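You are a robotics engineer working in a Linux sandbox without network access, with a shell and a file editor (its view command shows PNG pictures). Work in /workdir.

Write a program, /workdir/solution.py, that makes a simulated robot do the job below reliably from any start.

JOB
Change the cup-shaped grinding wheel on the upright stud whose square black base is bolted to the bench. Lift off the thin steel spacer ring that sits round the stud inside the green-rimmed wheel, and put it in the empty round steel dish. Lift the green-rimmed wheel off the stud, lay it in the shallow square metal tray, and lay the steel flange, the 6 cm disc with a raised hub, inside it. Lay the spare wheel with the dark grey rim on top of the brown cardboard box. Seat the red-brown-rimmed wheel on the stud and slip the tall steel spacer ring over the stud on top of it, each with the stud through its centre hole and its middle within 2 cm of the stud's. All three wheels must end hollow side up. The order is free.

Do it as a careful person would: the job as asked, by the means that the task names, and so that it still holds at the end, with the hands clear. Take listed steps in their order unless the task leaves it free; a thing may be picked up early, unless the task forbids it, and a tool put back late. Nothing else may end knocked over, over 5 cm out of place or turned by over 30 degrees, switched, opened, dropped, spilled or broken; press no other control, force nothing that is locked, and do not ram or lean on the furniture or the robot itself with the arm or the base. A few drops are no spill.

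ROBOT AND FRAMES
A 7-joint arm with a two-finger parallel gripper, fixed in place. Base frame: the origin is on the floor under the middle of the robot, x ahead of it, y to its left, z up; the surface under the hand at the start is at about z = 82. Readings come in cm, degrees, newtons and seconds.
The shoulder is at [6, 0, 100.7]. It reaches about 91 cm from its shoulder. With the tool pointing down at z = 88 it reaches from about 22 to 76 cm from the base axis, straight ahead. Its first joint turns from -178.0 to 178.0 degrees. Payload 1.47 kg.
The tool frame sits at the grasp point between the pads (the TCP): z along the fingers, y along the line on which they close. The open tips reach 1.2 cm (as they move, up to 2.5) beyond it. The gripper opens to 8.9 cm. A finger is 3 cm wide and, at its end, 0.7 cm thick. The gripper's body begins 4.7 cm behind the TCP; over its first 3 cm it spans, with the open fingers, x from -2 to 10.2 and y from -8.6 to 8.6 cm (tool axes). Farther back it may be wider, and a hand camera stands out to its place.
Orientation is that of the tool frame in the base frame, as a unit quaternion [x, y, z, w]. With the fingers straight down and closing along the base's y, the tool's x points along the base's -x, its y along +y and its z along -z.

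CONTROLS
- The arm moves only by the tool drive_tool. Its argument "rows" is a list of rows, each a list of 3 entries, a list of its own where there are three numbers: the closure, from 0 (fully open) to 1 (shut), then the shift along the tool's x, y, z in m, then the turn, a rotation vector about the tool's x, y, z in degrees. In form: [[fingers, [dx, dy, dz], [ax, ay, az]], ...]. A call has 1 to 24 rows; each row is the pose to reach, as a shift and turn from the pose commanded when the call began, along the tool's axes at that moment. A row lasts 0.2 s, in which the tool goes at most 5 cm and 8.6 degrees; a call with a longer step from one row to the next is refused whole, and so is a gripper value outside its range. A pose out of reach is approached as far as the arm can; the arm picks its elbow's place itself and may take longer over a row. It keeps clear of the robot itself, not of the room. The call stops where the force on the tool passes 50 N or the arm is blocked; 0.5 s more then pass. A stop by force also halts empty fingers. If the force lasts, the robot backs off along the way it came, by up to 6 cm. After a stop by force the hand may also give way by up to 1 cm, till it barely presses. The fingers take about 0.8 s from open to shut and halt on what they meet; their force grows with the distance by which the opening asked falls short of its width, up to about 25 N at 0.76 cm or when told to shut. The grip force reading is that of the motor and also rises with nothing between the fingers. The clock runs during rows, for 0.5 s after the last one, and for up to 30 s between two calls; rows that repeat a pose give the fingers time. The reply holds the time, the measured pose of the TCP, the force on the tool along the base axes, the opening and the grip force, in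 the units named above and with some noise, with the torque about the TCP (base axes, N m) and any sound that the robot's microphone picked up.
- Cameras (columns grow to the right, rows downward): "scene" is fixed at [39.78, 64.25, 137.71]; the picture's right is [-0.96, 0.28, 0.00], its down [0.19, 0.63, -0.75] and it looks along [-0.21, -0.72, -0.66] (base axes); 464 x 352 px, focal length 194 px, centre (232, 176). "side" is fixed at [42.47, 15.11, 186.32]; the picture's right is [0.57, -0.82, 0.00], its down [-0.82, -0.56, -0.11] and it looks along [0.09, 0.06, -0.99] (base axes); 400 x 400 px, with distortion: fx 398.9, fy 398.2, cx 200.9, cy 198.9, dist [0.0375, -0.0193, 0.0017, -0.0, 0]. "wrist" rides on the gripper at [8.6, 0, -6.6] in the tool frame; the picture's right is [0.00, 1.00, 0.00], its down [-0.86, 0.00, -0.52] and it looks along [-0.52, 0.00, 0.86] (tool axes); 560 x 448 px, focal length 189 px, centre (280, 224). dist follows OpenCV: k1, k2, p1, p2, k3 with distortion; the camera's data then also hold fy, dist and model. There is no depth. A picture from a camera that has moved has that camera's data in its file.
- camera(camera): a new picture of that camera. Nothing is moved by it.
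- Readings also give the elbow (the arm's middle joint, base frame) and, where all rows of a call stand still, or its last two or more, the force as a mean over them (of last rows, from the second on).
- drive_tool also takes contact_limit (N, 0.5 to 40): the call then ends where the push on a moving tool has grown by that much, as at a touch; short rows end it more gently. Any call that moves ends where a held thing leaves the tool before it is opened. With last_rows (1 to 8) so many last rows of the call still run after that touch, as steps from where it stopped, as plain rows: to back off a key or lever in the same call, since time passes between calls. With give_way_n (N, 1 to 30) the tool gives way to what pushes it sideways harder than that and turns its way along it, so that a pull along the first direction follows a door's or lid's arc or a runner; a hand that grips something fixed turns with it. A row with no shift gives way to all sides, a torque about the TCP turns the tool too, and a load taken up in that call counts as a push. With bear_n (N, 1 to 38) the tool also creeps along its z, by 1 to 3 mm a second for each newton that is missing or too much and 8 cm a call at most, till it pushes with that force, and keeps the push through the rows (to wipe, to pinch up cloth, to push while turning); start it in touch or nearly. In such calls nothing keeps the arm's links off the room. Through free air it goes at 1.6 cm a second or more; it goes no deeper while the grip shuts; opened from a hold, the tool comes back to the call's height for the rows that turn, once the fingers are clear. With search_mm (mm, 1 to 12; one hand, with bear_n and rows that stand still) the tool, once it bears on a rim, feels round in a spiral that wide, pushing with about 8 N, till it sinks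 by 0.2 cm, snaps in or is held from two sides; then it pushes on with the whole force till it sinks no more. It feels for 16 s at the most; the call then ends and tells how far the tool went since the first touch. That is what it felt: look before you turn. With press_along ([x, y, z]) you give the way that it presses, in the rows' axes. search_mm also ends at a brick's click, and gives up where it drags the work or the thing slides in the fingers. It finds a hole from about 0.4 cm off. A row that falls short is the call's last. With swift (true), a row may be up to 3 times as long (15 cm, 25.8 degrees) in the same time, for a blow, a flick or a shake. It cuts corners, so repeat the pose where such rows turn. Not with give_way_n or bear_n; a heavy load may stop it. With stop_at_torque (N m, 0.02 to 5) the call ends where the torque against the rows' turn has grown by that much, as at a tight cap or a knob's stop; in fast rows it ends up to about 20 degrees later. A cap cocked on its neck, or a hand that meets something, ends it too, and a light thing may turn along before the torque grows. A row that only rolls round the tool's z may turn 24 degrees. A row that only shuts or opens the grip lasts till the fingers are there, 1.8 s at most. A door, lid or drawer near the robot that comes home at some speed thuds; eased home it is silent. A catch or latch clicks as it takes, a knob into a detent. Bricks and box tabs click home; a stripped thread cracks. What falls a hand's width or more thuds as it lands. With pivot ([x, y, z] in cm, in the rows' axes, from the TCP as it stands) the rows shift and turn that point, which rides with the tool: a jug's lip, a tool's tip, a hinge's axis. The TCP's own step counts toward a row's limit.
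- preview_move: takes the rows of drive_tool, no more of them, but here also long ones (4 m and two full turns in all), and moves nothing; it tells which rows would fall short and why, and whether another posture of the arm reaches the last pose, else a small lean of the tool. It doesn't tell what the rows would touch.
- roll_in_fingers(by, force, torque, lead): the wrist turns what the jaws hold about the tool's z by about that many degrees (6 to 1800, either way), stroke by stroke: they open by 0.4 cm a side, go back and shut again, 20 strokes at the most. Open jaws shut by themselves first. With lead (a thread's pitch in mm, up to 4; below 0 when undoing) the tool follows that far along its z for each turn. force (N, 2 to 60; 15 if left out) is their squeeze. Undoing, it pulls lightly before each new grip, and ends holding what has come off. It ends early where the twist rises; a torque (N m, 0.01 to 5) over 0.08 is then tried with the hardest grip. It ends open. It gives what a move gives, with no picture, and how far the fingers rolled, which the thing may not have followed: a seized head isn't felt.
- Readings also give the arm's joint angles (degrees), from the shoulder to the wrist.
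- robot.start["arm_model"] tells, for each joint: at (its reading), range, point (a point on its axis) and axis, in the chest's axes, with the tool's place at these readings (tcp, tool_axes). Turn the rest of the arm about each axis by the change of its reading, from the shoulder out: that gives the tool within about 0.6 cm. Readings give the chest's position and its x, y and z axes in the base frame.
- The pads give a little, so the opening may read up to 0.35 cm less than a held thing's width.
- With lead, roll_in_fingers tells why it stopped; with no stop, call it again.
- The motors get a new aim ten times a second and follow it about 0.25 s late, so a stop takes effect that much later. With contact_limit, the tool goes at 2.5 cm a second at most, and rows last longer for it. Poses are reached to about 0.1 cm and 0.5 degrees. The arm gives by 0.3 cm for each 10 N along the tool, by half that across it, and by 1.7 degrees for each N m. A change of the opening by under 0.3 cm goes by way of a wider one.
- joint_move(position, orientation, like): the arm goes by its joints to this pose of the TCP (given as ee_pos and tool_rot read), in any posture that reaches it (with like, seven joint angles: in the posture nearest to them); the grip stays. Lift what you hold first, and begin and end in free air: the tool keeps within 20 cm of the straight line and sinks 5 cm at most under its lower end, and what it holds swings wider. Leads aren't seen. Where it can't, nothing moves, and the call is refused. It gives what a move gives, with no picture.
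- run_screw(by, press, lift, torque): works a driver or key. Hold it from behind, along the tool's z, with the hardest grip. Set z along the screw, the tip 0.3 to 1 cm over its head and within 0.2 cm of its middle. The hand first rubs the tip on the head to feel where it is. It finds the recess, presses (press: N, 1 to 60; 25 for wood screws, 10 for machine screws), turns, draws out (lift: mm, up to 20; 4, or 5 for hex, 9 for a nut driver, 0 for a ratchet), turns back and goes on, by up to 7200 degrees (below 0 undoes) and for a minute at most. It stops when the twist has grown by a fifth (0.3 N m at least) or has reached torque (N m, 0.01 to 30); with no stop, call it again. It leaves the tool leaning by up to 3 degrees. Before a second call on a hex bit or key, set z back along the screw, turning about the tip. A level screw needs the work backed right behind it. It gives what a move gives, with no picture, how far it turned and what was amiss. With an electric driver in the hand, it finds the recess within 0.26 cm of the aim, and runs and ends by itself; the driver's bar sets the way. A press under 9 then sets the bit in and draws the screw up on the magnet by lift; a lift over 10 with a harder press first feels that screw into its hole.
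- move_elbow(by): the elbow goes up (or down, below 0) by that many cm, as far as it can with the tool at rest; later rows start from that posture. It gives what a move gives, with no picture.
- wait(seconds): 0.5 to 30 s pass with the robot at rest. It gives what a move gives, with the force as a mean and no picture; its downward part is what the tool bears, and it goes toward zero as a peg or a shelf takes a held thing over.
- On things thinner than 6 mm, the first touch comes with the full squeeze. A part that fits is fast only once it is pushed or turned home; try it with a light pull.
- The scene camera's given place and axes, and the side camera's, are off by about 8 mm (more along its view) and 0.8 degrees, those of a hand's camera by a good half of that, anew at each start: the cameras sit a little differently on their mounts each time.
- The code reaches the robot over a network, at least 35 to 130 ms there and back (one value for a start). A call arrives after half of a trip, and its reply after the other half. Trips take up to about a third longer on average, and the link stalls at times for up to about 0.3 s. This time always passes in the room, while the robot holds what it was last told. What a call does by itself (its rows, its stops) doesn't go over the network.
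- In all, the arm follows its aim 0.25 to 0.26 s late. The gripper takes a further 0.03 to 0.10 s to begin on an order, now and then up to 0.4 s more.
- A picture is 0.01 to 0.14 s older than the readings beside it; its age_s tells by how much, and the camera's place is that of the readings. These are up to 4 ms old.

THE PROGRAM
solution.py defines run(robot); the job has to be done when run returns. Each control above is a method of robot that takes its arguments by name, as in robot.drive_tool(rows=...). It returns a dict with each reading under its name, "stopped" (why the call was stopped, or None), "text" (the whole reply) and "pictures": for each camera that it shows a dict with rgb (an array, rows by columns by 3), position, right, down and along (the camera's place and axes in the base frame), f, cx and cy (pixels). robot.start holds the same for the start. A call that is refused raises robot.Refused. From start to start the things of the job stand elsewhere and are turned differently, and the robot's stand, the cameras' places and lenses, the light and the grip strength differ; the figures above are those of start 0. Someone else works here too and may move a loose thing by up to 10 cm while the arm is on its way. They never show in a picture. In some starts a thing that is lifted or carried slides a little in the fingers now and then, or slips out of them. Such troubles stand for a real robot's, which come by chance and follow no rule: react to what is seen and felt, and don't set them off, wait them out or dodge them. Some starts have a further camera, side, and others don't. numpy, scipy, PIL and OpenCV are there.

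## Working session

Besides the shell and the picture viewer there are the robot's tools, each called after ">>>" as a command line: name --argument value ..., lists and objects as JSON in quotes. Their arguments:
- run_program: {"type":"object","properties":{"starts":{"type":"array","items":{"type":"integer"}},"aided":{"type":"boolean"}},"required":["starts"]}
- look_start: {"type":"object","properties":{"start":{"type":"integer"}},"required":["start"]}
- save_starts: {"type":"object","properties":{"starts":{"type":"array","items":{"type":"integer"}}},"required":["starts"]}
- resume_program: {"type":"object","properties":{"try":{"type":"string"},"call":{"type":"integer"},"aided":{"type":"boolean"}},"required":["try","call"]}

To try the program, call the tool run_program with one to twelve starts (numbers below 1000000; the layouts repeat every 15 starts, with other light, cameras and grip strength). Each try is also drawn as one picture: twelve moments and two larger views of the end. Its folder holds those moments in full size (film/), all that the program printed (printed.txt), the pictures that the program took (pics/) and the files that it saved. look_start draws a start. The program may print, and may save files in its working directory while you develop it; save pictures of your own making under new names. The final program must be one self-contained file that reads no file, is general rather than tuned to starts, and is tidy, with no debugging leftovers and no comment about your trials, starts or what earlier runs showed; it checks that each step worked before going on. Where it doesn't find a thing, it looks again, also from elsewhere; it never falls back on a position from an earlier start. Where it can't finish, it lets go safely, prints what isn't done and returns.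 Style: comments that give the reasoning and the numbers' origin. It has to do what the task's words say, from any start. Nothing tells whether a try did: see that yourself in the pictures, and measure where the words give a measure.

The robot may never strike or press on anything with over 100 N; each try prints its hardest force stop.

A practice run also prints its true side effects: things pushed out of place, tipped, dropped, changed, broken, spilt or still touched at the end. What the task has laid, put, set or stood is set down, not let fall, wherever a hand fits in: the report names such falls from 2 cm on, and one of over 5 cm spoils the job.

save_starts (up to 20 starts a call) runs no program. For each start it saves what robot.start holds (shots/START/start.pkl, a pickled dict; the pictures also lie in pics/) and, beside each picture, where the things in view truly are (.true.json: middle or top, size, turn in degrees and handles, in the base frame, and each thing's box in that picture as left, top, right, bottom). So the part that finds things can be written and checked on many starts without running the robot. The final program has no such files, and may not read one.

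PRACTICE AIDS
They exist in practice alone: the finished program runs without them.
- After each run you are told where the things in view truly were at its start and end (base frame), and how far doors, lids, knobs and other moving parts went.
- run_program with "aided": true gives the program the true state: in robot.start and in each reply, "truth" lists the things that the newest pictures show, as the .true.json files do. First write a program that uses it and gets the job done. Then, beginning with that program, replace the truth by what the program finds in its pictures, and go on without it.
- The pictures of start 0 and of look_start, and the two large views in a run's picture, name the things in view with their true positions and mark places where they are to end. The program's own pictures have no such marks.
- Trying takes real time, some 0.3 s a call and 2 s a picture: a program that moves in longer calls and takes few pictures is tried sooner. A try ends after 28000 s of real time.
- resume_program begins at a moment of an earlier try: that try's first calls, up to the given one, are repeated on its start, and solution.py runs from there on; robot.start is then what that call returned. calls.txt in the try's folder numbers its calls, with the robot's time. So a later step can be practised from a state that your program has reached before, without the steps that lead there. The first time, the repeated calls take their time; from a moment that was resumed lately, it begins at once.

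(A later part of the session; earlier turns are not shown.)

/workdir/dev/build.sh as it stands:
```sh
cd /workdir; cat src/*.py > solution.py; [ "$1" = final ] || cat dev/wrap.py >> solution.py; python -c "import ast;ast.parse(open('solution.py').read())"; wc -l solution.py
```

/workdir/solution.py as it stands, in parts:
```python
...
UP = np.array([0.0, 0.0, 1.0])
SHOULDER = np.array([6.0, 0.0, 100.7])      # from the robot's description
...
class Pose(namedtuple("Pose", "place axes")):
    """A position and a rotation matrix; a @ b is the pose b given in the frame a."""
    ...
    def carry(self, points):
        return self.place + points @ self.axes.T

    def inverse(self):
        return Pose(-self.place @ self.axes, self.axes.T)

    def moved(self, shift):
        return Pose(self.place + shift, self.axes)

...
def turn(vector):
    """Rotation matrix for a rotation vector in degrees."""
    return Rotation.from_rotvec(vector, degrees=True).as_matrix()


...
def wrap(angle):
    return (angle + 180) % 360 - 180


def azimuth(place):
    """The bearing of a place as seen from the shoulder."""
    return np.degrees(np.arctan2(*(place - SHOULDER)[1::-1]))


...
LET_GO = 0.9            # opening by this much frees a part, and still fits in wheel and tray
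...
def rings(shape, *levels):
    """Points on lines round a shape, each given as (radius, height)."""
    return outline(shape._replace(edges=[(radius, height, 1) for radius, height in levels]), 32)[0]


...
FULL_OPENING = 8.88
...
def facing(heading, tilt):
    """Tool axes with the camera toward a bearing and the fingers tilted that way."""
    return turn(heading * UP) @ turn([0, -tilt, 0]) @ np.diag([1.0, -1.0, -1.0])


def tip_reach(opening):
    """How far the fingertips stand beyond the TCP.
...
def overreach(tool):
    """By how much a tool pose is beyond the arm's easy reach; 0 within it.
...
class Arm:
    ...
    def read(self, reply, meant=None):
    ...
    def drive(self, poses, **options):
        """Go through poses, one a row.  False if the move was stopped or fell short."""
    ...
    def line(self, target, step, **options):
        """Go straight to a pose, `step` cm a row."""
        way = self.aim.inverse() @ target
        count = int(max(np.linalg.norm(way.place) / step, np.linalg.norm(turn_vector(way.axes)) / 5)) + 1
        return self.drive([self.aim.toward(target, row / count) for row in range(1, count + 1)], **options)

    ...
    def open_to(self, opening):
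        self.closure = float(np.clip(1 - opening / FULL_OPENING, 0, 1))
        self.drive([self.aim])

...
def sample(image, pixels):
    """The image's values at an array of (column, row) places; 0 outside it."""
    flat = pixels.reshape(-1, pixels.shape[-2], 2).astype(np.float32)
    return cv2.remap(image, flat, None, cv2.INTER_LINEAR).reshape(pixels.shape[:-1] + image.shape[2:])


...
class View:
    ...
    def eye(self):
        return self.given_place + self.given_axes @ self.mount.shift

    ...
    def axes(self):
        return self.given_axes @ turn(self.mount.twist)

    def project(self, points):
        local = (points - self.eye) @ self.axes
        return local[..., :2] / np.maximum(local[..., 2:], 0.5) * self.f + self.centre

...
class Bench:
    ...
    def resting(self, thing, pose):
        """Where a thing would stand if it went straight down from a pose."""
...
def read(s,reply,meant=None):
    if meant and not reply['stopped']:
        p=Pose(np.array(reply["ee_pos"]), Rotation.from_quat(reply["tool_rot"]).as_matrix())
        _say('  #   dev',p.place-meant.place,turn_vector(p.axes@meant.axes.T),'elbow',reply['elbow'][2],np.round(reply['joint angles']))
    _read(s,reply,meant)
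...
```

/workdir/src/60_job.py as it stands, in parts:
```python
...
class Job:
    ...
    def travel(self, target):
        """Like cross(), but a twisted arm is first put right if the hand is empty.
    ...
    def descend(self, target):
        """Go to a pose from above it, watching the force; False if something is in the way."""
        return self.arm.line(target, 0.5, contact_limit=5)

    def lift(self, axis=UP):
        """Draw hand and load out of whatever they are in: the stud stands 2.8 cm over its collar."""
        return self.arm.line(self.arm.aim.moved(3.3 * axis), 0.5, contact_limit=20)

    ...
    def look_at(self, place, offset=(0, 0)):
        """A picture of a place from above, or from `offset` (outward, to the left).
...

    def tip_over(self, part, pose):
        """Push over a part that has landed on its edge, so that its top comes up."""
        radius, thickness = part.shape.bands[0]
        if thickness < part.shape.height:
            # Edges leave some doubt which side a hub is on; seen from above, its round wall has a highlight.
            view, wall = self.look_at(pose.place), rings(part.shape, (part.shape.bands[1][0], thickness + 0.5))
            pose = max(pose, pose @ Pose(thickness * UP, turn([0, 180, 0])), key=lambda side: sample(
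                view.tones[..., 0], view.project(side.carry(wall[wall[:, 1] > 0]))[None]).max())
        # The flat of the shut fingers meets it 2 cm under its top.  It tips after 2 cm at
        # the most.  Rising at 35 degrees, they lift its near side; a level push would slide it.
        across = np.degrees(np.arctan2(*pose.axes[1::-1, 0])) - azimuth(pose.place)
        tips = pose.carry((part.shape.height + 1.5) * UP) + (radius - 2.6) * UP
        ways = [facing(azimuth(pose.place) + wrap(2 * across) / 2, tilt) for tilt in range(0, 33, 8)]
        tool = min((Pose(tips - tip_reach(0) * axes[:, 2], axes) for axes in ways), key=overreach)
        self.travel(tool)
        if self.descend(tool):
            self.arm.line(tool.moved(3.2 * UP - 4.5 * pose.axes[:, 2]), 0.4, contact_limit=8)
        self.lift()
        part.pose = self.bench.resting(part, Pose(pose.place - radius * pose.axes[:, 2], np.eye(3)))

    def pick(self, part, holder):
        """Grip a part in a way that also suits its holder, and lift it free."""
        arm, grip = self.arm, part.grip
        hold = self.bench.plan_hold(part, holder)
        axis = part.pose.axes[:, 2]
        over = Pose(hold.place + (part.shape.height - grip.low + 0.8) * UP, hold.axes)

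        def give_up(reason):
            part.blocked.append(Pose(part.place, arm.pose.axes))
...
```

>>> run_program --starts '[3,6]' --aided true

```text
start 3: the program ran to its end; ended at 641 s after 330 calls; force stops 0; side effects: none; picture: runs/021_start3/film.png
truly, at the start (base frame, cm): spacer ring middle [75.0, 25.5, 87.3], turned -45.0 degrees; steel parts dish middle [77.4, -17.2, 84.1], turned -103.0 degrees; cup wheel middle [75.0, 25.5, 87.6], turned -45.0 degrees; weighing tray middle [53.6, 20.4, 82.9], turned 84.0 degrees; wheel flange middle [64.6, 10.7, 82.8], turned -166.0 degrees; cup wheel middle [52.6, -12.0, 83.6], turned -167.0 degrees; wheel box middle [32.2, 7.1, 84.2], turned 166.0 degrees; cup wheel middle [77.0, 5.7, 83.6], turned -120.0 degrees; mounting stud seat top [75.0, 25.5, 86.0], turned -45.0 degrees; spacer ring middle [65.2, 40.2, 83.0], turned -44.0 degrees; degreaser bottle middle [15.7, 33.8, 93.2], turned -45.0 degrees; felt dauber middle [22.6, 26.9, 86.2], turned -45.0 degrees; sponge middle [46.2, 34.9, 83.6]; measuring jug middle [45.1, 56.4, 89.2], turned 155.0 degrees
truly, at the end (base frame, cm): spacer ring middle [75.0, 25.5, 87.3], turned -45.0 degrees; steel parts dish middle [77.4, -17.2, 84.1], turned -103.0 degrees; cup wheel middle [75.0, 25.5, 87.6], turned -45.0 degrees; weighing tray middle [53.6, 20.4, 82.9], turned 84.0 degrees; wheel flange middle [53.6, 20.2, 83.2], turned 178.0 degrees; cup wheel middle [52.6, -12.0, 83.6], turned -167.0 degrees; wheel box middle [32.2, 7.1, 84.2], turned 166.0 degrees; cup wheel middle [77.0, 5.7, 83.6], turned -120.0 degrees; mounting stud seat top [75.0, 25.5, 86.0], turned -45.0 degrees; spacer ring middle [32.2, 7.0, 87.5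], turned 13.0 degrees; sponge middle [46.2, 34.9, 83.6]; felt dauber middle [22.6, 26.9, 86.2], turned -45.0 degrees; left bench drawer middle [46.9, 5.8, 70.9], slid to 0.0 (shut 0.0, open 36.0); oil pad tin middle [56.4, 45.1, 83.5], turned -45.0 degrees; degreaser bottle middle [15.7, 33.8, 93.2], turned -45.0 degrees; measuring jug middle [45.1, 56.4, 89.2], turned 155.0 degrees
truly, parts that move: left bench drawer slides from 0 (shut) to 360 (open) mm: 0 at the start, 0 to 0 on the way, 0 at the end; near grinder main switch turns from 0 (shut) to 90 (open) degrees: 0 at the start, 0 to 0 on the way, 0 at the end; degreaser bottle trigger turns from 0 (shut) to 20 (open) degrees: -0 at the start, -0 to -0 on the way, -0 at the end
tall ring True
flange True
Not done: thin ring to the dish
Not done: green-rimmed wheel to the tray
Not done: flange to the green-rimmed wheel
Not done: red-brown-rimmed wheel to the stud
Not done: tall ring to the red-brown-rimmed wheel
Not done: grey-rimmed wheel to the box

start 6: the program ran to its end; ended at 444 s after 220 calls; force stops 0; side effects: spacer tipped; picture: runs/021_start6/film.png
truly, at the start (base frame, cm): spacer ring middle [71.0, 25.0, 87.3], turned -90.0 degrees; steel parts dish middle [34.0, -13.9, 84.1], turned -22.0 degrees; cup wheel middle [71.0, 25.0, 87.6], turned -90.0 degrees; weighing tray middle [50.9, 39.0, 82.9], turned -90.0 degrees; wheel flange middle [46.0, 14.0, 82.8], turned -100.0 degrees; cup wheel middle [31.1, 26.1, 83.6], turned 180.0 degrees; wheel box middle [27.8, 42.7, 84.2], turned 3.0 degrees; cup wheel middle [57.2, 20.1, 83.6], turned -96.0 degrees; mounting stud seat top [71.0, 25.0, 86.0], turned -90.0 degrees; spacer ring middle [61.0, 30.8, 83.0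], turned 76.0 degrees; sponge middle [49.4, 52.0, 83.6]; felt dauber middle [35.0, 63.0, 86.2], turned -90.0 degrees; degreaser bottle trigger middle [35.0, 75.9, 100.0], turned to -0.0 degrees (shut 0.0, open 20.0); degreaser bottle middle [35.0, 72.8, 93.2], turned -90.0 degrees
truly, at the end (base frame, cm): spacer ring middle [71.0, 25.0, 87.3], turned -90.0 degrees; steel parts dish middle [34.0, -13.9, 84.1], turned -22.0 degrees; cup wheel middle [71.0, 25.0, 87.6], turned -90.0 degrees; weighing tray middle [50.9, 39.0, 82.9], turned -90.0 degrees; wheel flange middle [51.2, 38.8, 83.2], turned -95.0 degrees; cup wheel middle [31.1, 26.1, 83.6], turned 180.0 degrees; wheel box middle [27.8, 42.7, 84.2], turned 3.0 degrees; cup wheel middle [57.2, 20.1, 83.6], turned -96.0 degrees; mounting stud seat top [71.0, 25.0, 86.0], turned -90.0 degrees; spacer ring middle [55.1, -0.6, 83.7], turned 107.0 degrees; sponge middle [49.4, 52.0, 83.6]; left bench drawer middle [37.3, 31.0, 70.9], slid to 0.0 (shut 0.0, open 36.0); oil pad tin middle [63.9, 52.0, 83.5], turned -90.0 degrees; felt dauber middle [35.0, 63.0, 86.2], turned -90.0 degrees; measuring jug middle [63.9, 68.0, 89.2], turned 110.0 degrees; mixing stick middle [78.4, 55.1, 93.4], turned -90.0 degrees
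truly, parts that move: degreaser bottle trigger turns from 0 (shut) to 20 (open) degrees: -0 at the start, -0 to -0 on the way, -0 at the end; left bench drawer slides from 0 (shut) to 360 (open) mm: 0 at the start, 0 to 0 on the way, 0 at the end; near grinder main switch turns from 0 (shut) to 90 (open) degrees: 0 at the start, 0 to 0 on the way, 0 at the end; near grinder start button slides from 0 (shut) to 4 (open) mm: -0 at the start, -0 to -0 on the way, -0 at the end; near grinder stop button slides from 0 (shut) to 4 (open) mm: -0 at the start, -0 to -0 on the way, -0 at the end; near grinder lamp switch turns from 0 (shut) to 60 (open) degrees: 0 at the start, 0 to 0 on the way, 0 at the end
tall ring: the tall ring is nowhere to be seen
tall ring False
flange True
Not done: thin ring to the dish
Not done: green-rimmed wheel to the tray
Not done: flange to the green-rimmed wheel
Not done: red-brown-rimmed wheel to the stud
Not done: tall ring to the red-brown-rimmed wheel (not found: tall ring)
Not done: grey-rimmed wheel to the box
```

```bash
cd /workdir && python - <<'EOF'
s=open('src/60_job.py').read()
a=s.index('    def tip_over'); b=s.index('    def pick')
s=s[:a]+'''    def tip_over(self, part, pose):
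        """Lay down a part that has landed on its edge, so that its top comes up."""
        arm, (radius, thickness) = self.arm, part.shape.bands[0]
        if thickness < part.shape.height:
            # Edges leave some doubt which side a hub is on; seen from above, its round wall has a highlight.
            view, wall = self.look_at(pose.place), rings(part.shape, (part.shape.bands[1][0], thickness + 0.5))
            pose = max(pose, pose @ Pose(thickness * UP, turn([0, 180, 0])), key=lambda side: sample(
                view.tones[..., 0], view.project(side.carry(wall[wall[:, 1] > 0]))[None]).max())
        # A push would slide it.  So its top 0.8 cm is pinched, and it is leaned about its
        # foot to 15 degrees past the point from which it falls flat by itself.
        across = np.degrees(np.arctan2(*pose.axes[1::-1, 0])) - azimuth(pose.place)
        ways = [facing(azimuth(pose.place) + wrap(2 * across) / 2, tilt) for tilt in range(0, 33, 8)]
        middle, foot = pose.carry(thickness / 2 * UP), pose.moved(-radius * UP)
        tool = min((Pose(middle - (radius - 0.8 + tip_reach(thickness)) * axes[:, 2], axes) for axes in ways),
                   key=overreach)
        angles = np.arange(0, np.degrees(np.arctan2(thickness / 2, radius)) + 15, 2)
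        arm.closure = 1 - (thickness + 3) / FULL_OPENING
        self.travel(tool)
        if self.descend(tool):
            arm.open_to(0)
            arm.drive([foot @ Pose(0.1 * UP, turn([-angle, 0, 0])) @ foot.inverse() @ tool for angle in angles],
                      contact_limit=12)
            arm.open_to(arm.opening + LET_GO)
        self.lift(-arm.aim.axes[:, 2])
        part.pose = self.bench.resting(part, Pose(pose.place - radius * pose.axes[:, 2], np.eye(3)))

'''+s[b:]
s=s.replace("foot @ Pose(0.1 * UP, turn([-angle, 0, 0]))","foot @ Pose(np.zeros(3), turn([-angle, 0, 0]))")
open('src/60_job.py','w').write(s)
EOF
sh dev/build.sh; cat dev/edgetest.py >> solution.py
```

```text
1405 solution.py
```

>>> run_program --starts '[3,6]' --aided true

```text
start 3: the program ran to its end; ended at 901 s after 447 calls; force stops 0; side effects: spacer tipped; picture: runs/022_start3/film.png
truly, at the start (base frame, cm): spacer ring middle [75.0, 25.5, 87.3], turned -45.0 degrees; steel parts dish middle [77.4, -17.2, 84.1], turned -103.0 degrees; cup wheel middle [75.0, 25.5, 87.6], turned -45.0 degrees; weighing tray middle [53.6, 20.4, 82.9], turned 84.0 degrees; wheel flange middle [64.6, 10.7, 82.8], turned -166.0 degrees; cup wheel middle [52.6, -12.0, 83.6], turned -167.0 degrees; wheel box middle [32.2, 7.1, 84.2], turned 166.0 degrees; cup wheel middle [77.0, 5.7, 83.6], turned -120.0 degrees; mounting stud seat top [75.0, 25.5, 86.0], turned -45.0 degrees; spacer ring middle [65.2, 40.2, 83.0], turned -44.0 degrees; degreaser bottle middle [15.7, 33.8, 93.2], turned -45.0 degrees; felt dauber middle [22.6, 26.9, 86.2], turned -45.0 degrees; sponge middle [46.2, 34.9, 83.6]; measuring jug middle [45.1, 56.4, 89.2], turned 155.0 degrees
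truly, at the end (base frame, cm): spacer ring middle [75.0, 25.5, 87.3], turned -45.0 degrees; steel parts dish middle [77.4, -17.2, 84.1], turned -103.0 degrees; cup wheel middle [75.0, 25.5, 87.6], turned -45.0 degrees; weighing tray middle [53.6, 20.4, 82.9], turned 84.0 degrees; wheel flange middle [53.6, 20.2, 83.2], turned 172.0 degrees; cup wheel middle [52.6, -12.0, 83.6], turned -167.0 degrees; wheel box middle [32.2, 7.1, 84.2], turned 166.0 degrees; cup wheel middle [77.0, 5.7, 83.6], turned -120.0 degrees; mounting stud seat top [75.0, 25.5, 86.0], turned -45.0 degrees; spacer ring middle [59.4, -12.5, 83.7], turned 48.0 degrees; sponge middle [46.2, 34.9, 83.6]; felt dauber middle [22.6, 26.9, 86.2], turned -45.0 degrees; left bench drawer middle [46.9, 5.8, 70.9], slid to 0.0 (shut 0.0, open 36.0); oil pad tin middle [56.4, 45.1, 83.5], turned -45.0 degrees; degreaser bottle middle [15.7, 33.8, 93.2], turned -45.0 degrees; measuring jug middle [45.1, 56.4, 89.2], turned 155.0 degrees
truly, parts that move: left bench drawer slides from 0 (shut) to 360 (open) mm: 0 at the start, 0 to 0 on the way, 0 at the end; near grinder main switch turns from 0 (shut) to 90 (open) degrees: 0 at the start, 0 to 0 on the way, 0 at the end; degreaser bottle trigger turns from 0 (shut) to 20 (open) degrees: -0 at the start, -0 to -0 on the way, -0 at the end
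tall ring: the hand can't rise
tall ring: the hand can't rise
tall ring: the tall ring is nowhere to be seen
tall ring False
flange True
Not done: thin ring to the dish
Not done: green-rimmed wheel to the tray
Not done: flange to the green-rimmed wheel
Not done: red-brown-rimmed wheel to the stud
Not done: tall ring to the red-brown-rimmed wheel (not found: tall ring)
Not done: grey-rimmed wheel to the box

start 6: the program ran to its end; ended at 1245 s after 628 calls; force stops 0; side effects: spacer tipped; picture: runs/022_start6/film.png
truly, at the start (base frame, cm): spacer ring middle [71.0, 25.0, 87.3], turned -90.0 degrees; steel parts dish middle [34.0, -13.9, 84.1], turned -22.0 degrees; cup wheel middle [71.0, 25.0, 87.6], turned -90.0 degrees; weighing tray middle [50.9, 39.0, 82.9], turned -90.0 degrees; wheel flange middle [46.0, 14.0, 82.8], turned -100.0 degrees; cup wheel middle [31.1, 26.1, 83.6], turned 180.0 degrees; wheel box middle [27.8, 42.7, 84.2], turned 3.0 degrees; cup wheel middle [57.2, 20.1, 83.6], turned -96.0 degrees; mounting stud seat top [71.0, 25.0, 86.0], turned -90.0 degrees; spacer ring middle [61.0, 30.8, 83.0], turned 76.0 degrees; sponge middle [49.4, 52.0, 83.6]; felt dauber middle [35.0, 63.0, 86.2], turned -90.0 degrees; degreaser bottle trigger middle [35.0, 75.9, 100.0], turned to -0.0 degrees (shut 0.0, open 20.0); degreaser bottle middle [35.0, 72.8, 93.2], turned -90.0 degrees
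truly, at the end (base frame, cm): spacer ring middle [71.0, 25.0, 87.3], turned -90.0 degrees; steel parts dish middle [34.0, -13.9, 84.1], turned -22.0 degrees; cup wheel middle [71.0, 25.0, 87.6], turned -90.0 degrees; weighing tray middle [50.9, 39.0, 82.9], turned -90.0 degrees; wheel flange middle [51.0, 38.8, 83.2], turned -112.0 degrees; cup wheel middle [31.1, 26.1, 83.6], turned 180.0 degrees; wheel box middle [27.8, 42.7, 84.2], turned 3.0 degrees; cup wheel middle [57.2, 20.1, 83.6], turned -96.0 degrees; mounting stud seat top [71.0, 25.0, 86.0], turned -90.0 degrees; spacer ring middle [58.5, -1.2, 83.8], turned 97.0 degrees; sponge middle [49.4, 52.0, 83.6]; left bench drawer middle [37.3, 31.0, 70.9], slid to 0.0 (shut 0.0, open 36.0); oil pad tin middle [63.9, 52.0, 83.5], turned -90.0 degrees; felt dauber middle [35.0, 63.0, 86.2], turned -90.0 degrees; measuring jug middle [63.9, 68.0, 89.2], turned 110.0 degrees; degreaser bottle middle [35.0, 72.8, 93.2], turned -90.0 degrees
truly, parts that move: degreaser bottle trigger turns from 0 (shut) to 20 (open) degrees: -0 at the start, -0 to -0 on the way, -0 at the end; left bench drawer slides from 0 (shut) to 360 (open) mm: 0 at the start, 0 to 0 on the way, 0 at the end; near grinder main switch turns from 0 (shut) to 90 (open) degrees: 0 at the start, 0 to 0 on the way, 0 at the end; near grinder start button slides from 0 (shut) to 4 (open) mm: -0 at the start, -0 to -0 on the way, -0 at the end; near grinder stop button slides from 0 (shut) to 4 (open) mm: -0 at the start, -0 to -0 on the way, -0 at the end; near grinder lamp switch turns from 0 (shut) to 60 (open) degrees: 0 at the start, 0 to 0 on the way, 0 at the end
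tall ring: the hand can't rise
tall ring: the hand can't rise
tall ring: the hand can't rise
tall ring: the hand can't rise
tall ring: the hand can't rise
tall ring: the hand can't rise
tall ring: the hand can't rise
tall ring: the hand can't rise
tall ring: the hand can't rise
tall ring False
flange: the hand can't rise
flange True
Not done: thin ring to the dish
Not done: green-rimmed wheel to the tray
Not done: flange to the green-rimmed wheel
Not done: red-brown-rimmed wheel to the stud
Not done: tall ring to the red-brown-rimmed wheel
Not done: grey-rimmed wheel to the box
```

```bash
cd /workdir && for s in 3 6; do grep -n "STOOD\|on_edge\|PRINT\|tip_over" runs/022_start$s/log.txt | cut -c1-160; grep -m1 -B14 "can't rise" runs/022_start$s/log.txt | cut -c1-220;  grep -m1 -A14 "tip_over tall" runs/022_start$s/log.txt | cut -c1-220; done
```

```text
153:STOOD err [ 0.6  -0.8  -0.81] tilt 90
251:< on_edge tall ring (array([60.22,  0.07, 83.79]), array([-0.74,  0.67,  0.  ])) cpu 21.8
252:> tip_over tall ring
272:PRINT tall ring: the hand can't rise
394:< on_edge tall ring (array([61.35,  0.88, 83.79]), array([-0.72,  0.69,  0.  ])) cpu 21.5
395:> tip_over tall ring
415:PRINT tall ring: the hand can't rise
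541:< on_edge tall ring (array([64.86, 58.5 , 83.79]), array([-0.25,  0.97,  0.  ])) cpu 20.8
542:> tip_over tall ring
568:PRINT tall ring: the tall ring is nowhere to be seen
577:PRINT tall ring False
670:STOOD err [ 0.1  -1.   -2.11] tilt 90
773:< on_edge flange (array([60.49,  0.36, 84.99]), array([-0.66,  0.75,  0.  ])) cpu 29.6
774:> tip_over flange
880:PRINT flange True
881:PRINT Not done: thin ring to the dish
882:PRINT Not done: green-rimmed wheel to the tray
883:PRINT Not done: flange to the green-rimmed wheel
884:PRINT Not done: red-brown-rimmed wheel to the stud
885:PRINT Not done: tall ring to the red-brown-rimmed wheel (not found: tall ring)
886:PRINT Not done: grey-rimmed wheel to the box
  #   dev [ 0.01  0.01 -0.03] [-0.22  0.21  0.09] elbow 126.05 [ 33.  22. -35. 109.  15.  54. -58.]
  #132 drive 23 {'contact_limit': 12} t 279.2 [62.42, -2.01, 86.53] F [-0.2, 0.7, 0.2] w 2.01 
  #   dev [-0.01 -0.07  0.01] [ 0.16 -0.15  0.04] elbow 105.35 [ -9.  72. -16.  26.  37. 122. -58.]
  #133 drive 1  t 280.2 [62.42, -2.0, 86.53] F [-0.3, 0.0, 0.7] w 2.85 
  #   dev [-0.01 -0.03  0.01] [ 0.1  -0.09  0.02] elbow 105.35 [ -9.  72. -16.  26.  37. 122. -58.]
  #134 drive 7 {'contact_limit': 20} t 281.4 [62.41, -2.23, 86.82] F [-0.6, 0.2, -0.9] w 2.85 
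  #   dev [-1.71  1.3  -2.08] [ 0.1   0.01 -0.14] elbow 104.34 [-10.  74. -14.  21.  36. 124. -57.]
> seek_nearby tall ring
  #135 drive 4  t 282.5 [62.22, -2.14, 88.73] F [-0.1, -0.5, 0.5] w 0.04 
  #   dev [-0.19  0.09 -6.05] [-0.05 -0.14 -0.02] elbow 104.54 [-10.  72. -13.  20.  36. 126. -56.]
  #136 drive 4  t 283.5 [61.98, -2.14, 90.2] F [-0.9, -0.2, 0.9] w 0.04 
  #   dev [-0.43  0.09 -4.58] [-0.05 -0.14 -0.02] elbow 105.74 [-11.  71. -11.  21.  34. 126. -55.]
  #137 drive 3  t 284.4 [61.91, -2.15, 90.87] F [0.0, -0.2, 0.3] w 0.04 
  #   dev [-0.5   0.08 -3.91] [-0.15 -0.3  -0.09] elbow 105.73 [-11.  70. -11.  22.  34. 127. -55.]
PRINT tall ring: the hand can't rise
> tip_over tall ring
  #129 drive 7  t 268.1 [59.35, 0.68, 93.9] F [-0.3, 0.8, 0.5] w 4.98 
  #   dev [-0.13 -0.06 -0.05] [-0.42 -0.19  0.05] elbow 127.72 [ 35.  16. -38. 105.  11.  62. -55.]
  #130 drive 14 {'contact_limit': 5} t 271.6 [59.5, 0.73, 87.26] F [0.4, 0.1, -0.3] w 4.98 
  #   dev [ 0.02 -0.01 -0.06] [-0.19  0.42  0.15] elbow 126.05 [ 33.  22. -35. 109.  15.  54. -58.]
  #131 drive 1  t 273.2 [59.5, 0.74, 87.27] F [0.4, 0.1, -0.3] w 2.01 
  #   dev [ 0.01  0.01 -0.03] [-0.22  0.21  0.09] elbow 126.05 [ 33.  22. -35. 109.  15.  54. -58.]
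  #132 drive 23 {'contact_limit': 12} t 279.2 [62.42, -2.01, 86.53] F [-0.2, 0.7, 0.2] w 2.01 
  #   dev [-0.01 -0.07  0.01] [ 0.16 -0.15  0.04] elbow 105.35 [ -9.  72. -16.  26.  37. 122. -58.]
  #133 drive 1  t 280.2 [62.42, -2.0, 86.53] F [-0.3, 0.0, 0.7] w 2.85 
  #   dev [-0.01 -0.03  0.01] [ 0.1  -0.09  0.02] elbow 105.35 [ -9.  72. -16.  26.  37. 122. -58.]
  #134 drive 7 {'contact_limit': 20} t 281.4 [62.41, -2.23, 86.82] F [-0.6, 0.2, -0.9] w 2.85 
  #   dev [-1.71  1.3  -2.08] [ 0.1   0.01 -0.14] elbow 104.34 [-10.  74. -14.  21.  36. 124. -57.]
> seek_nearby tall ring
  #135 drive 4  t 282.5 [62.22, -2.14, 88.73] F [-0.1, -0.5, 0.5] w 0.04 
156:STOOD err [ 0.8   1.   -0.69] tilt 90
266:< on_edge tall ring (array([58.65, -0.81, 83.81]), array([-0.99, -0.17,  0.  ])) cpu 25.8
267:> tip_over tall ring
288:PRINT tall ring: the hand can't rise
311:PRINT tall ring: the hand can't rise
431:< on_edge tall ring (array([59.51, -0.77, 83.81]), array([-0.99, -0.16,  0.  ])) cpu 25.0
432:> tip_over tall ring
454:PRINT tall ring: the hand can't rise
477:PRINT tall ring: the hand can't rise
597:< on_edge tall ring (array([59.65, -0.73, 83.81]), array([-0.99, -0.13,  0.  ])) cpu 20.9
598:> tip_over tall ring
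620:PRINT tall ring: the hand can't rise
643:PRINT tall ring: the hand can't rise
763:< on_edge tall ring (array([59.52, -0.88, 83.81]), array([-0.99, -0.12,  0.  ])) cpu 24.4
764:> tip_over tall ring
786:PRINT tall ring: the hand can't rise
912:< on_edge tall ring (array([59.59, -0.91, 83.81]), array([-0.99, -0.11,  0.  ])) cpu 24.4
913:> tip_over tall ring
935:PRINT tall ring: the hand can't rise
958:PRINT tall ring: the hand can't rise
973:PRINT tall ring False
1020:STOOD err [ 0.8   0.1  -2.19] tilt 90
1126:< on_edge flange (array([64.5 ,  8.7 , 85.01]), array([-0.97,  0.22,  0.  ])) cpu 31.5
1127:> tip_over flange
1152:PRINT flange: the hand can't rise
1258:PRINT flange True
1259:PRINT Not done: thin ring to the dish
1260:PRINT Not done: green-rimmed wheel to the tray
1261:PRINT Not done: flange to the green-rimmed wheel
1262:PRINT Not done: red-brown-rimmed wheel to the stud
1263:PRINT Not done: tall ring to the red-brown-rimmed wheel
1264:PRINT Not done: grey-rimmed wheel to the box
  #139 drive 1  t 291.8 [57.67, -0.98, 87.18] F [0.1, -0.3, -0.3] w 1.99 
  #   dev [ 0.   0.  -0.1] [0.09 0.11 0.14] elbow 127.68 [  6.  15.  -8. 114.   3.  51.  77.]
  #140 drive 23 {'contact_limit': 12} t 296.7 [61.45, -0.28, 87.22] F [0.9, 0.3, -0.5] w 1.99 stopped in row 22: the force on the tool changed by as much as was ask
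  #141 drive 1  t 297.7 [61.5, -0.28, 87.24] F [-0.7, 0.2, 0.6] w 2.84 
  #   dev [0.05 0.   0.02] [ 0.05 -0.33  0.08] elbow 107.1 [  4.  68.  -7.  28.   0. 121.  79.]
  #142 drive 7 {'contact_limit': 20} t 298.7 [61.5, -0.3, 87.5] F [0.2, -1.0, 0.4] w 2.85 
  #   dev [-1.92 -0.35 -2.37] [ 0.1  -0.11  0.02] elbow 106.19 [  4.  69.  -7.  24.   0. 123.  79.]
> seek_nearby tall ring
  #143 drive 4  t 300.1 [61.39, -0.22, 88.39] F [0.6, -0.5, 0.1] w 0.01 
  #   dev [-0.11  0.08 -6.4 ] [-0.07 -0.08  0.03] elbow 106.1 [  4.  70.  -7.  22.   0. 124.  79.]
  #144 drive 4  t 300.9 [61.22, -0.24, 89.08] F [0.7, 0.4, 0.5] w 0.01 
  #   dev [-0.28  0.06 -5.71] [-0.07 -0.08  0.03] elbow 107.19 [  4.  68.  -8.  25.   0. 124.  79.]
  #145 drive 3  t 301.8 [61.01, -0.26, 90.06] F [0.2, -0.8, 0.7] w 0.01 
  #   dev [-0.49  0.04 -4.73] [-0.07 -0.08  0.03] elbow 106.52 [  4.  68.  -8.  22.   1. 126.  79.]
PRINT tall ring: the hand can't rise
> tip_over tall ring
  #136 drive 24  t 286.4 [57.38, -1.4, 94.0] F [1.1, -1.7, -0.6] w 5.01 
  #   dev [-0.03  0.04  0.02] [-0.02 -0.12 -0.25] elbow 128.63 [  6.   9.  -8. 110.  -0.  60.  74.]
  #137 drive 1  t 287.2 [57.64, -0.93, 93.99] F [-0.3, -0.1, 0.2] w 5.01 
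  #   dev [-0.02  0.05  0.02] [0.15 0.18 0.07] elbow 128.52 [  6.  10.  -8. 109.   2.  61.  78.]
  #138 drive 14 {'contact_limit': 5} t 290.6 [57.68, -0.98, 87.2] F [0.5, -0.2, -0.2] w 5.01 
  #   dev [ 0.02  0.   -0.14] [0.15 0.18 0.23] elbow 127.68 [  6.  15.  -8. 114.   3.  51.  77.]
  #139 drive 1  t 291.8 [57.67, -0.98, 87.18] F [0.1, -0.3, -0.3] w 1.99 
  #   dev [ 0.   0.  -0.1] [0.09 0.11 0.14] elbow 127.68 [  6.  15.  -8. 114.   3.  51.  77.]
  #140 drive 23 {'contact_limit': 12} t 296.7 [61.45, -0.28, 87.22] F [0.9, 0.3, -0.5] w 1.99 stopped in row 22: the force on the tool changed by as much as was ask
  #141 drive 1  t 297.7 [61.5, -0.28, 87.24] F [-0.7, 0.2, 0.6] w 2.84 
  #   dev [0.05 0.   0.02] [ 0.05 -0.33  0.08] elbow 107.1 [  4.  68.  -7.  28.   0. 121.  79.]
  #142 drive 7 {'contact_limit': 20} t 298.7 [61.5, -0.3, 87.5] F [0.2, -1.0, 0.4] w 2.85 
  #   dev [-1.92 -0.35 -2.37] [ 0.1  -0.11  0.02] elbow 106.19 [  4.  69.  -7.  24.   0. 123.  79.]
> seek_nearby tall ring
```

```bash
cd /workdir && python - <<'EOF'
s=open('src/60_job.py').read()
a=s.index('    def tip_over'); b=s.index('    def pick')
s=s[:a]+'''    def tip_over(self, part, pose):
        """Lay down a part that has landed on its edge, so that its top comes up."""
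        arm, (radius, thickness) = self.arm, part.shape.bands[0]
        sides = pose, pose @ Pose(thickness * UP, turn([0, 180, 0]))
        if thickness < part.shape.height:
            # Edges leave some doubt which side a hub is on; seen from above, its round wall has a highlight.
            view, wall = self.look_at(pose.place), rings(part.shape, (part.shape.bands[1][0], thickness + 0.5))
            pose = max(sides, key=lambda side: sample(
                view.tones[..., 0], view.project(side.carry(wall[wall[:, 1] > 0]))[None]).max())
        elif part.shape.kind == "ring":
            # Either face may come up, and the arm reaches farther with the hand leaning toward it.
            pose = max(sides, key=lambda side: side.axes[:2, 2] @ (side.place - SHOULDER)[:2])
        # A push would slide it.  So its top 0.8 cm is pinched, and it is leaned about its
        # foot to 15 degrees past the point from which it falls flat by itself.
        middle, foot, ways = pose.carry(thickness / 2 * UP), pose.moved(-radius * UP), []
        across = np.degrees(np.arctan2(*pose.axes[1::-1, 0])) - azimuth(pose.place)
        angles = np.arange(0, np.degrees(np.arctan2(thickness / 2, radius)) + 15, 2)
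        for tilt in range(0, 33, 8):
            axes = facing(azimuth(pose.place) + wrap(2 * across) / 2, tilt)
            tool = foot.inverse() @ Pose(middle - (radius - 0.8 + tip_reach(thickness)) * axes[:, 2], axes)
            ways.append([Pose(foot.place, foot.axes @ turn([-angle, 0, 0])) @ tool for angle in angles])
        way = min(ways, key=lambda way: sum(overreach(tool.moved(3 * UP)) for tool in way))
        arm.closure = 1 - (thickness + 3) / FULL_OPENING
        self.travel(way[0])
        if self.descend(way[0]):
            arm.open_to(0)
            arm.drive(way, contact_limit=12)
            arm.open_to(arm.opening + LET_GO)
        self.lift(-arm.aim.axes[:, 2])
        arm.line(way[0].moved(4 * UP), 1.0)
        part.pose = self.bench.resting(part, Pose(pose.place - radius * pose.axes[:, 2], np.eye(3)))

'''+s[b:]
open('src/60_job.py','w').write(s)
EOF
sh dev/build.sh; cat dev/edgetest.py >> solution.py
```

```text
1411 solution.py
```

>>> run_program --starts '[3,6,8]' --aided true

```text
start 3: the program ran to its end; ended at 676 s after 342 calls; force stops 0; side effects: spacer tipped; cup was dragged, not carried; picture: runs/023_start3/film.png
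truly, at the start (base frame, cm): spacer ring middle [75.0, 25.5, 87.3], turned -45.0 degrees; steel parts dish middle [77.4, -17.2, 84.1], turned -103.0 degrees; cup wheel middle [75.0, 25.5, 87.6], turned -45.0 degrees; weighing tray middle [53.6, 20.4, 82.9], turned 84.0 degrees; wheel flange middle [64.6, 10.7, 82.8], turned -166.0 degrees; cup wheel middle [52.6, -12.0, 83.6], turned -167.0 degrees; wheel box middle [32.2, 7.1, 84.2], turned 166.0 degrees; cup wheel middle [77.0, 5.7, 83.6], turned -120.0 degrees; mounting stud seat top [75.0, 25.5, 86.0], turned -45.0 degrees; spacer ring middle [65.2, 40.2, 83.0], turned -44.0 degrees; degreaser bottle middle [15.7, 33.8, 93.2], turned -45.0 degrees; felt dauber middle [22.6, 26.9, 86.2], turned -45.0 degrees; sponge middle [46.2, 34.9, 83.6]; measuring jug middle [45.1, 56.4, 89.2], turned 155.0 degrees
truly, at the end (base frame, cm): spacer ring middle [75.0, 25.5, 87.3], turned -45.0 degrees; steel parts dish middle [77.4, -17.2, 84.1], turned -103.0 degrees; cup wheel middle [75.0, 25.5, 87.6], turned -45.0 degrees; weighing tray middle [53.6, 20.4, 82.9], turned 84.0 degrees; wheel flange middle [53.6, 20.1, 83.2], turned -165.0 degrees; cup wheel middle [60.0, -8.9, 83.6], turned -169.0 degrees; wheel box middle [32.2, 7.1, 84.2], turned 166.0 degrees; cup wheel middle [77.0, 5.7, 83.6], turned -120.0 degrees; mounting stud seat top [75.0, 25.5, 86.0], turned -45.0 degrees; spacer ring middle [32.3, 7.0, 87.5], turned -69.0 degrees; sponge middle [46.2, 34.9, 83.6]; felt dauber middle [22.6, 26.9, 86.2], turned -45.0 degrees; left bench drawer middle [46.9, 5.8, 70.9], slid to 0.0 (shut 0.0, open 36.0); oil pad tin middle [56.4, 45.1, 83.5], turned -45.0 degrees; degreaser bottle middle [15.7, 33.8,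 93.2], turned -45.0 degrees; measuring jug middle [45.1, 56.4, 89.2], turned 155.0 degrees
truly, parts that move: left bench drawer slides from 0 (shut) to 360 (open) mm: 0 at the start, 0 to 0 on the way, 0 at the end; near grinder main switch turns from 0 (shut) to 90 (open) degrees: 0 at the start, 0 to 0 on the way, 0 at the end; degreaser bottle trigger turns from 0 (shut) to 20 (open) degrees: -0 at the start, -0 to -0 on the way, -0 at the end
tall ring: the fingers can't get down beside it
tall ring True
flange True
Not done: thin ring to the dish
Not done: green-rimmed wheel to the tray
Not done: flange to the green-rimmed wheel
Not done: red-brown-rimmed wheel to the stud
Not done: tall ring to the red-brown-rimmed wheel
Not done: grey-rimmed wheel to the box

start 6: the program ran to its end; ended at 684 s after 335 calls; force stops 0; side effects: spacer tipped; picture: runs/023_start6/film.png
truly, at the start (base frame, cm): spacer ring middle [71.0, 25.0, 87.3], turned -90.0 degrees; steel parts dish middle [34.0, -13.9, 84.1], turned -22.0 degrees; cup wheel middle [71.0, 25.0, 87.6], turned -90.0 degrees; weighing tray middle [50.9, 39.0, 82.9], turned -90.0 degrees; wheel flange middle [46.0, 14.0, 82.8], turned -100.0 degrees; cup wheel middle [31.1, 26.1, 83.6], turned 180.0 degrees; wheel box middle [27.8, 42.7, 84.2], turned 3.0 degrees; cup wheel middle [57.2, 20.1, 83.6], turned -96.0 degrees; mounting stud seat top [71.0, 25.0, 86.0], turned -90.0 degrees; spacer ring middle [61.0, 30.8, 83.0], turned 76.0 degrees; sponge middle [49.4, 52.0, 83.6]; felt dauber middle [35.0, 63.0, 86.2], turned -90.0 degrees; degreaser bottle trigger middle [35.0, 75.9, 100.0], turned to -0.0 degrees (shut 0.0, open 20.0); degreaser bottle middle [35.0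, 72.8, 93.2], turned -90.0 degrees
truly, at the end (base frame, cm): spacer ring middle [71.0, 25.0, 87.3], turned -90.0 degrees; steel parts dish middle [34.0, -13.9, 84.1], turned -22.0 degrees; cup wheel middle [71.0, 25.0, 87.6], turned -90.0 degrees; weighing tray middle [50.9, 39.0, 82.9], turned -90.0 degrees; wheel flange middle [51.1, 38.8, 83.2], turned -27.0 degrees; cup wheel middle [31.1, 26.1, 83.6], turned 180.0 degrees; wheel box middle [27.8, 42.7, 84.2], turned 3.0 degrees; cup wheel middle [57.2, 20.1, 83.6], turned -96.0 degrees; mounting stud seat top [71.0, 25.0, 86.0], turned -90.0 degrees; spacer ring middle [27.9, 42.5, 87.5], turned -179.0 degrees; sponge middle [49.4, 52.0, 83.6]; left bench drawer middle [37.3, 31.0, 70.9], slid to 0.0 (shut 0.0, open 36.0); oil pad tin middle [63.9, 52.0, 83.5], turned -90.0 degrees; felt dauber middle [35.0, 63.0, 86.2], turned -90.0 degrees; measuring jug middle [63.9, 68.0, 89.2], turned 110.0 degrees; mixing stick middle [78.4, 55.1, 93.4], turned -90.0 degrees
truly, parts that move: degreaser bottle trigger turns from 0 (shut) to 20 (open) degrees: -0 at the start, -0 to -0 on the way, -0 at the end; left bench drawer slides from 0 (shut) to 360 (open) mm: 0 at the start, 0 to 0 on the way, 0 at the end; near grinder main switch turns from 0 (shut) to 90 (open) degrees: 0 at the start, 0 to 0 on the way, 0 at the end; near grinder start button slides from 0 (shut) to 4 (open) mm: -0 at the start, -0 to -0 on the way, -0 at the end; near grinder stop button slides from 0 (shut) to 4 (open) mm: -0 at the start, -0 to -0 on the way, -0 at the end; near grinder lamp switch turns from 0 (shut) to 60 (open) degrees: 0 at the start, 0 to 0 on the way, 0 at the end
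tall ring: it isn't to be seen where it was
tall ring True
flange True
Not done: thin ring to the dish
Not done: green-rimmed wheel to the tray
Not done: flange to the green-rimmed wheel
Not done: red-brown-rimmed wheel to the stud
Not done: tall ring to the red-brown-rimmed wheel
Not done: grey-rimmed wheel to the box

start 8: the program ran to its end; ended at 339 s after 164 calls; force stops 0; side effects: spacer tipped; picture: runs/023_start8/film.png
truly, at the start (base frame, cm): spacer ring middle [71.0, 25.0, 87.3], turned -90.0 degrees; steel parts dish middle [27.7, -1.6, 84.1], turned 170.0 degrees; cup wheel middle [71.0, 25.0, 87.6], turned -90.0 degrees; weighing tray middle [53.3, 29.8, 82.9], turned 66.0 degrees; wheel flange middle [52.8, 9.2, 82.8], turned 110.0 degrees; cup wheel middle [24.1, 14.3, 83.6], turned 86.0 degrees; wheel box middle [35.3, 31.4, 84.2], turned 48.0 degrees; cup wheel middle [51.2, -2.3, 83.6], turned -174.0 degrees; mounting stud seat top [71.0, 25.0, 86.0], turned -90.0 degrees; spacer ring middle [49.7, 17.2, 83.0], turned 94.0 degrees
truly, at the end (base frame, cm): spacer ring middle [71.0, 25.0, 87.3], turned -90.0 degrees; steel parts dish middle [27.7, -1.6, 84.1], turned 170.0 degrees; cup wheel middle [71.0, 25.0, 87.6], turned -90.0 degrees; weighing tray middle [53.3, 29.8, 82.9], turned 66.0 degrees; wheel flange middle [49.6, 14.0, 82.8], turned 110.0 degrees; cup wheel middle [24.1, 14.3, 83.6], turned 86.0 degrees; wheel box middle [35.3, 31.4, 84.2], turned 48.0 degrees; cup wheel middle [51.2, -2.3, 83.6], turned -174.0 degrees; mounting stud seat top [71.0, 25.0, 86.0], turned -90.0 degrees; spacer ring middle [35.2, 31.4, 87.5], turned 133.0 degrees; knurled flange nut middle [70.7, -1.0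, 84.4], turned -90.0 degrees; setting block middle [65.7, -18.0, 83.2], turned -86.0 degrees; left bench drawer middle [37.3, 31.0, 70.9], slid to 0.0 (shut 0.0, open 36.0); clamp plate middle [81.7, -15.0, 82.8], turned -93.0 degrees; sponge middle [51.2, 52.0, 83.6]; wire brush middle [62.7, -32.0, 84.0], turned -15.0 degrees
truly, parts that move: left bench drawer slides from 0 (shut) to 360 (open) mm: 0 at the start, 0 to 0 on the way, 0 at the end; near grinder main switch turns from 0 (shut) to 90 (open) degrees: 0 at the start, 0 to 0 on the way, 0 at the end; near grinder lamp switch turns from 0 (shut) to 60 (open) degrees: 0 at the start, 0 to 0 on the way, 0 at the end; near grinder emergency stop slides from 0 (shut) to 7 (open) mm: 0 at the start, 0 to 0 on the way, 0 at the end; near grinder start button slides from 0 (shut) to 4 (open) mm: -0 at the start, -0 to -0 on the way, -0 at the end; near grinder stop button slides from 0 (shut) to 4 (open) mm: -0 at the start, -0 to -0 on the way, -0 at the end; degreaser bottle trigger turns from 0 (shut) to 20 (open) degrees: -0 at the start, -0 to -0 on the way, -0 at the end
tall ring True
setup it isn't to be seen where it was
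Not done: thin ring to the dish
Not done: green-rimmed wheel to the tray
Not done: flange to the green-rimmed wheel
Not done: red-brown-rimmed wheel to the stud
Not done: tall ring to the red-brown-rimmed wheel
Not done: grey-rimmed wheel to the box
```

```bash
cd /workdir && grep -v "dev \[" runs/023_start3/log.txt | sed -n '/tip_over tall/,/PRINT tall ring True/p' | cut -c1-230 | head -90
```

```text
> tip_over tall ring
  #131 drive 23  t 285.9 [58.82, 0.19, 93.9] F [-0.3, 0.7, 0.1] w 4.98 
  #132 drive 14 {'contact_limit': 5} t 289.3 [58.81, 0.1, 87.34] F [0.2, 0.1, 0.3] w 4.98 
  #133 drive 1  t 290.6 [58.81, 0.1, 87.36] F [0.7, 0.8, 1.4] w 2.0 
  #134 drive 23 {'contact_limit': 12} t 296.5 [55.15, -1.22, 86.52] F [0.2, -0.9, 1.2] w 2.0 
  #135 drive 1  t 298.3 [55.12, -1.2, 86.5] F [-0.7, 0.5, 0.4] w 2.88 
  #136 drive 7 {'contact_limit': 20} t 300.3 [53.0, -2.05, 88.92] F [-0.1, 0.4, -0.3] w 2.88 
  #137 drive 9  t 302.8 [58.82, 0.14, 91.34] F [-0.2, -1.1, -0.3] w 2.88 
> seek_nearby tall ring
  #138 drive 2  t 303.9 [58.85, 0.14, 93.97] F [0.4, 0.2, 0.4] w 0.03 
  #139 drive 7  t 306.1 [49.27, 11.7, 94.36] F [-0.4, 1.3, 0.4] w 0.03 
  #140 wait 0 {'seconds': 0.6} t 307.2 [49.28, 11.7, 94.37] F [0.1, -0.3, 0.3] w 0.03 
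  #141 pic 34
  #142 drive 12  t 310.5 [48.81, -0.66, 98.01] F [-0.9, -0.2, -0.1] w 0.03 
  #143 wait 0 {'seconds': 0.6} t 311.7 [48.82, -0.68, 98.01] F [0.2, -0.5, -0.4] w 0.03 
  #144 pic 35
  #145 drive 12  t 314.9 [48.89, -13.07, 94.35] F [0.4, 0.1, -0.9] w 0.03 
  #146 wait 0 {'seconds': 0.6} t 316.1 [48.88, -13.09, 94.38] F [-0.2, -0.1, -0.8] w 0.03 
  #147 pic 36
< choose tall ring True (array([56.74, -0.64, 82.  ]), array([-0.,  0.,  0.]), '') | [(0.78, [56.7, -0.6, 82.0]), (0.78, [56.7, -0.6, 82.0]), (0.78, [56.7, -0.6, 82.0]), (0.75, [56.7, -0.6, 82.0]), (0.75, [56.7, -0.6, 82.0])] cpu 
> pick tall ring box
< plan_hold tall ring box tilt 0 side 0 turn 0 cpu 0.6
  #148 drive 14  t 321.4 [47.28, -7.31, 117.02] F [0.1, -0.8, 0.6] w 5.03 
  #149 joint 0 {'position': [47.28, -7.31, 117.02], 'orientation': [0.9961190433389436, -0.08801051788536851, 0.0, 0.0010001195214246424], 'like': [-10.04202363552951, 0, 0, 120, 0, 60, 0]} t 322.9 [47.26, -7.29, 117.05] F [-0.9, 
  #   text clock: 322.9 | ee_pos: [47.26, -7.29, 117.05] | tool_rot: [0.996, -0.086, -0.001, 0.001] | ft_force: [-0.9, 0.3, 0.8] | wrist_torque: [-0.02, 0.0, -0.02] | grip_width: 5.03 | gripper_force: 0.1 | joint angles: [-9.7, -8
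  #150 drive 9  t 325.5 [56.83, -0.64, 93.77] F [-0.1, 0.2, -0.1] w 5.03 
  #151 wait 0 {'seconds': 0.6} t 326.6 [56.86, -0.63, 93.86] F [-0.4, -0.3, -0.3] w 5.03 
  #152 pic 37
< check tall ring True 0.81 [56.81 -0.65 82.  ]  cpu 0.1
  #153 drive 14 {'contact_limit': 5} t 330.2 [56.81, -0.64, 87.18] F [-0.3, 0.8, -0.5] w 5.03 
  #154 wait 0 {'seconds': 0.6} t 331.4 [56.81, -0.65, 87.18] F [-1.3, 0.7, 0.2] w 5.03 
  #155 pic 38
< check tall ring True 0.65 [56.82 -0.62 82.  ]  cpu 0.1
  #156 drive 1  t 332.3 [56.82, -0.65, 87.31] F [0.2, 0.3, 0.0] w 5.03 
  #157 drive 13 {'contact_limit': 3} t 333.4 [56.84, -0.65, 87.28] F [-0.1, 0.9, 0.0] w 5.03 stopped in row 2: the force on the tool changed by as much as was aske
PRINT tall ring: the fingers can't get down beside it
> free_hand
> let_go
  #158 drive 1  t 334.3 [56.89, -0.61, 87.39] F [0.8, 0.2, 1.0] w 5.92 
  #159 drive 7 {'contact_limit': 20} t 336.3 [56.85, -0.7, 90.58] F [-0.7, 0.2, -0.2] w 5.96 
  #160 drive 1  t 337.7 [56.9, -0.73, 90.66] F [0.9, -0.1, 0.0] w 0.0 
> pick tall ring box
< plan_hold tall ring box tilt 0 side 0 turn -60 cpu 0.6
  #161 drive 2  t 339.3 [56.85, -0.69, 93.94] F [0.1, -0.7, -0.1] w 5.01 
  #162 drive 11  t 342.1 [56.86, -0.63, 93.78] F [0.5, -0.2, -1.1] w 5.01 
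  #163 wait 0 {'seconds': 0.6} t 343.3 [56.87, -0.61, 93.78] F [0.7, -0.1, 0.1] w 5.01 
  #164 pic 39
< check tall ring True 0.82 [56.76 -0.69 82.  ]  cpu 0.1
  #165 drive 14 {'contact_limit': 5} t 346.9 [56.75, -0.68, 87.22] F [0.2, 0.6, 0.8] w 5.01 
  #166 wait 0 {'seconds': 0.6} t 348.1 [56.74, -0.68, 87.21] F [0.6, -0.9, 0.8] w 5.01 
  #167 pic 40
< check tall ring True 0.80 [56.76 -0.7  82.  ]  cpu 0.1
  #168 drive 12 {'contact_limit': 3} t 351.2 [56.76, -0.68, 84.78] F [-0.5, -0.8, 0.5] w 5.01 
  #169 drive 1  t 352.9 [56.76, -0.68, 84.81] F [-0.1, -0.6, 0.4] w 3.56 
  #170 drive 7 {'contact_limit': 20} t 354.9 [56.8, -0.71, 88.17] F [-0.7, -0.5, -0.8] w 3.56 
> put tall ring box
  #171 drive 4  t 356.3 [56.77, -0.69, 94.33] F [0.1, 0.0, -0.9] w 3.56 
  #172 drive 13  t 359.5 [31.42, 6.74, 94.18] F [0.4, 0.0, -0.5] w 3.56 
  #173 wait 0 {'seconds': 0.6} t 360.7 [31.47, 6.74, 94.23] F [-0.5, 0.2, -1.8] w 3.56 
  #174 pic 41
   load 0.63 0.65 slid [-0.01 -0.03 -0.05] [-0.   -0.48  0.  ] err [ 0.17  0.02 -0.03] tilt 180
< check box True 0.79 [32.33  6.99 82.  ] err [ 0.13 -0.11  0.05] tilt 0 cpu 0.1
  #175 drive 1  t 361.8 [32.33, 7.13, 94.32] F [0.2, 0.5, -0.8] w 3.56 
  #176 drive 9 {'contact_limit': 5} t 364.2 [32.3, 7.04, 89.97] F [0.3, -0.1, -1.9] w 3.56 
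  #177 wait 0 {'seconds': 0.6} t 365.3 [32.31, 7.04, 89.99] F [0.0, 1.0, 0.2] w 3.56 
  #178 pic 42
   load 0.71 0.72 slid [-0.01 -0.03 -0.04] [-0.   -0.44  0.  ] err [ 0.11  0.01 -0.06] tilt 180
< still_there box True 0.75 cpu 0.1
  #179 drive 7 {'contact_limit': 3} t 367.5 [32.4, 7.06, 89.32] F [0.4, -0.2, 0.3] w 3.56 stopped in row 6: the force on the tool changed by as much as was aske
  #180 wait 0 {'seconds': 0.6} t 368.7 [32.4, 7.06, 89.32] F [0.1, -0.2, -0.2] w 3.56 
  #181 pic 43
   load 0.69 0.72 slid [-0.02 -0.03 -0.01] [-0.   -0.68  0.  ] err [ 0.09  0.03 -0.  ] tilt 180
< still_there box True 0.75 cpu 0.1
< set_down box (np.True_, array([ 0.06,  0.04, -0.  ])) cpu 0.6
> let_go
  #182 drive 1  t 370.0 [32.4, 7.06, 89.32] F [0.0, 0.0, -1.1] w 4.51 
  #183 drive 7 {'contact_limit': 20} t 371.9 [32.43, 7.02, 92.63] F [-0.1, 0.1, -0.7] w 4.51 
  #184 drive 1  t 373.3 [32.43, 7.02, 92.61] F [0.1, 0.8, 0.6] w 0.0 
> verify tall ring box
  #185 drive 1  t 374.3 [32.47, 7.03, 93.97] F [0.0, -0.1, -0.2] w 0.0 
  #186 drive 4  t 375.8 [25.23, 5.12, 102.47] F [-0.2, 1.0, 0.1] w 0.0 
  #187 move_ 0 {'by': 30} t 376.6 [25.27, 5.15, 102.5] F [-0.2, 0.2, 0.2] w 0.0 
  #188 wait 0 {'seconds': 0.6} t 377.8 [25.27, 5.15, 102.5] F [-0.5, 0.0, -0.1] w 0.0 
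  #189 pic 44
< check tall ring True 0.87 [32.32  6.97 86.5 ] err [ 0.02 -0.03 -0.  ] tilt 180 cpu 0.1
< check box True 0.82 [32.31  7.04 82.  ] err [ 0.11 -0.06  0.05] tilt 0 cpu 0.1
< lies_right tall ring box True cpu 0.0
PRINT tall ring True
```

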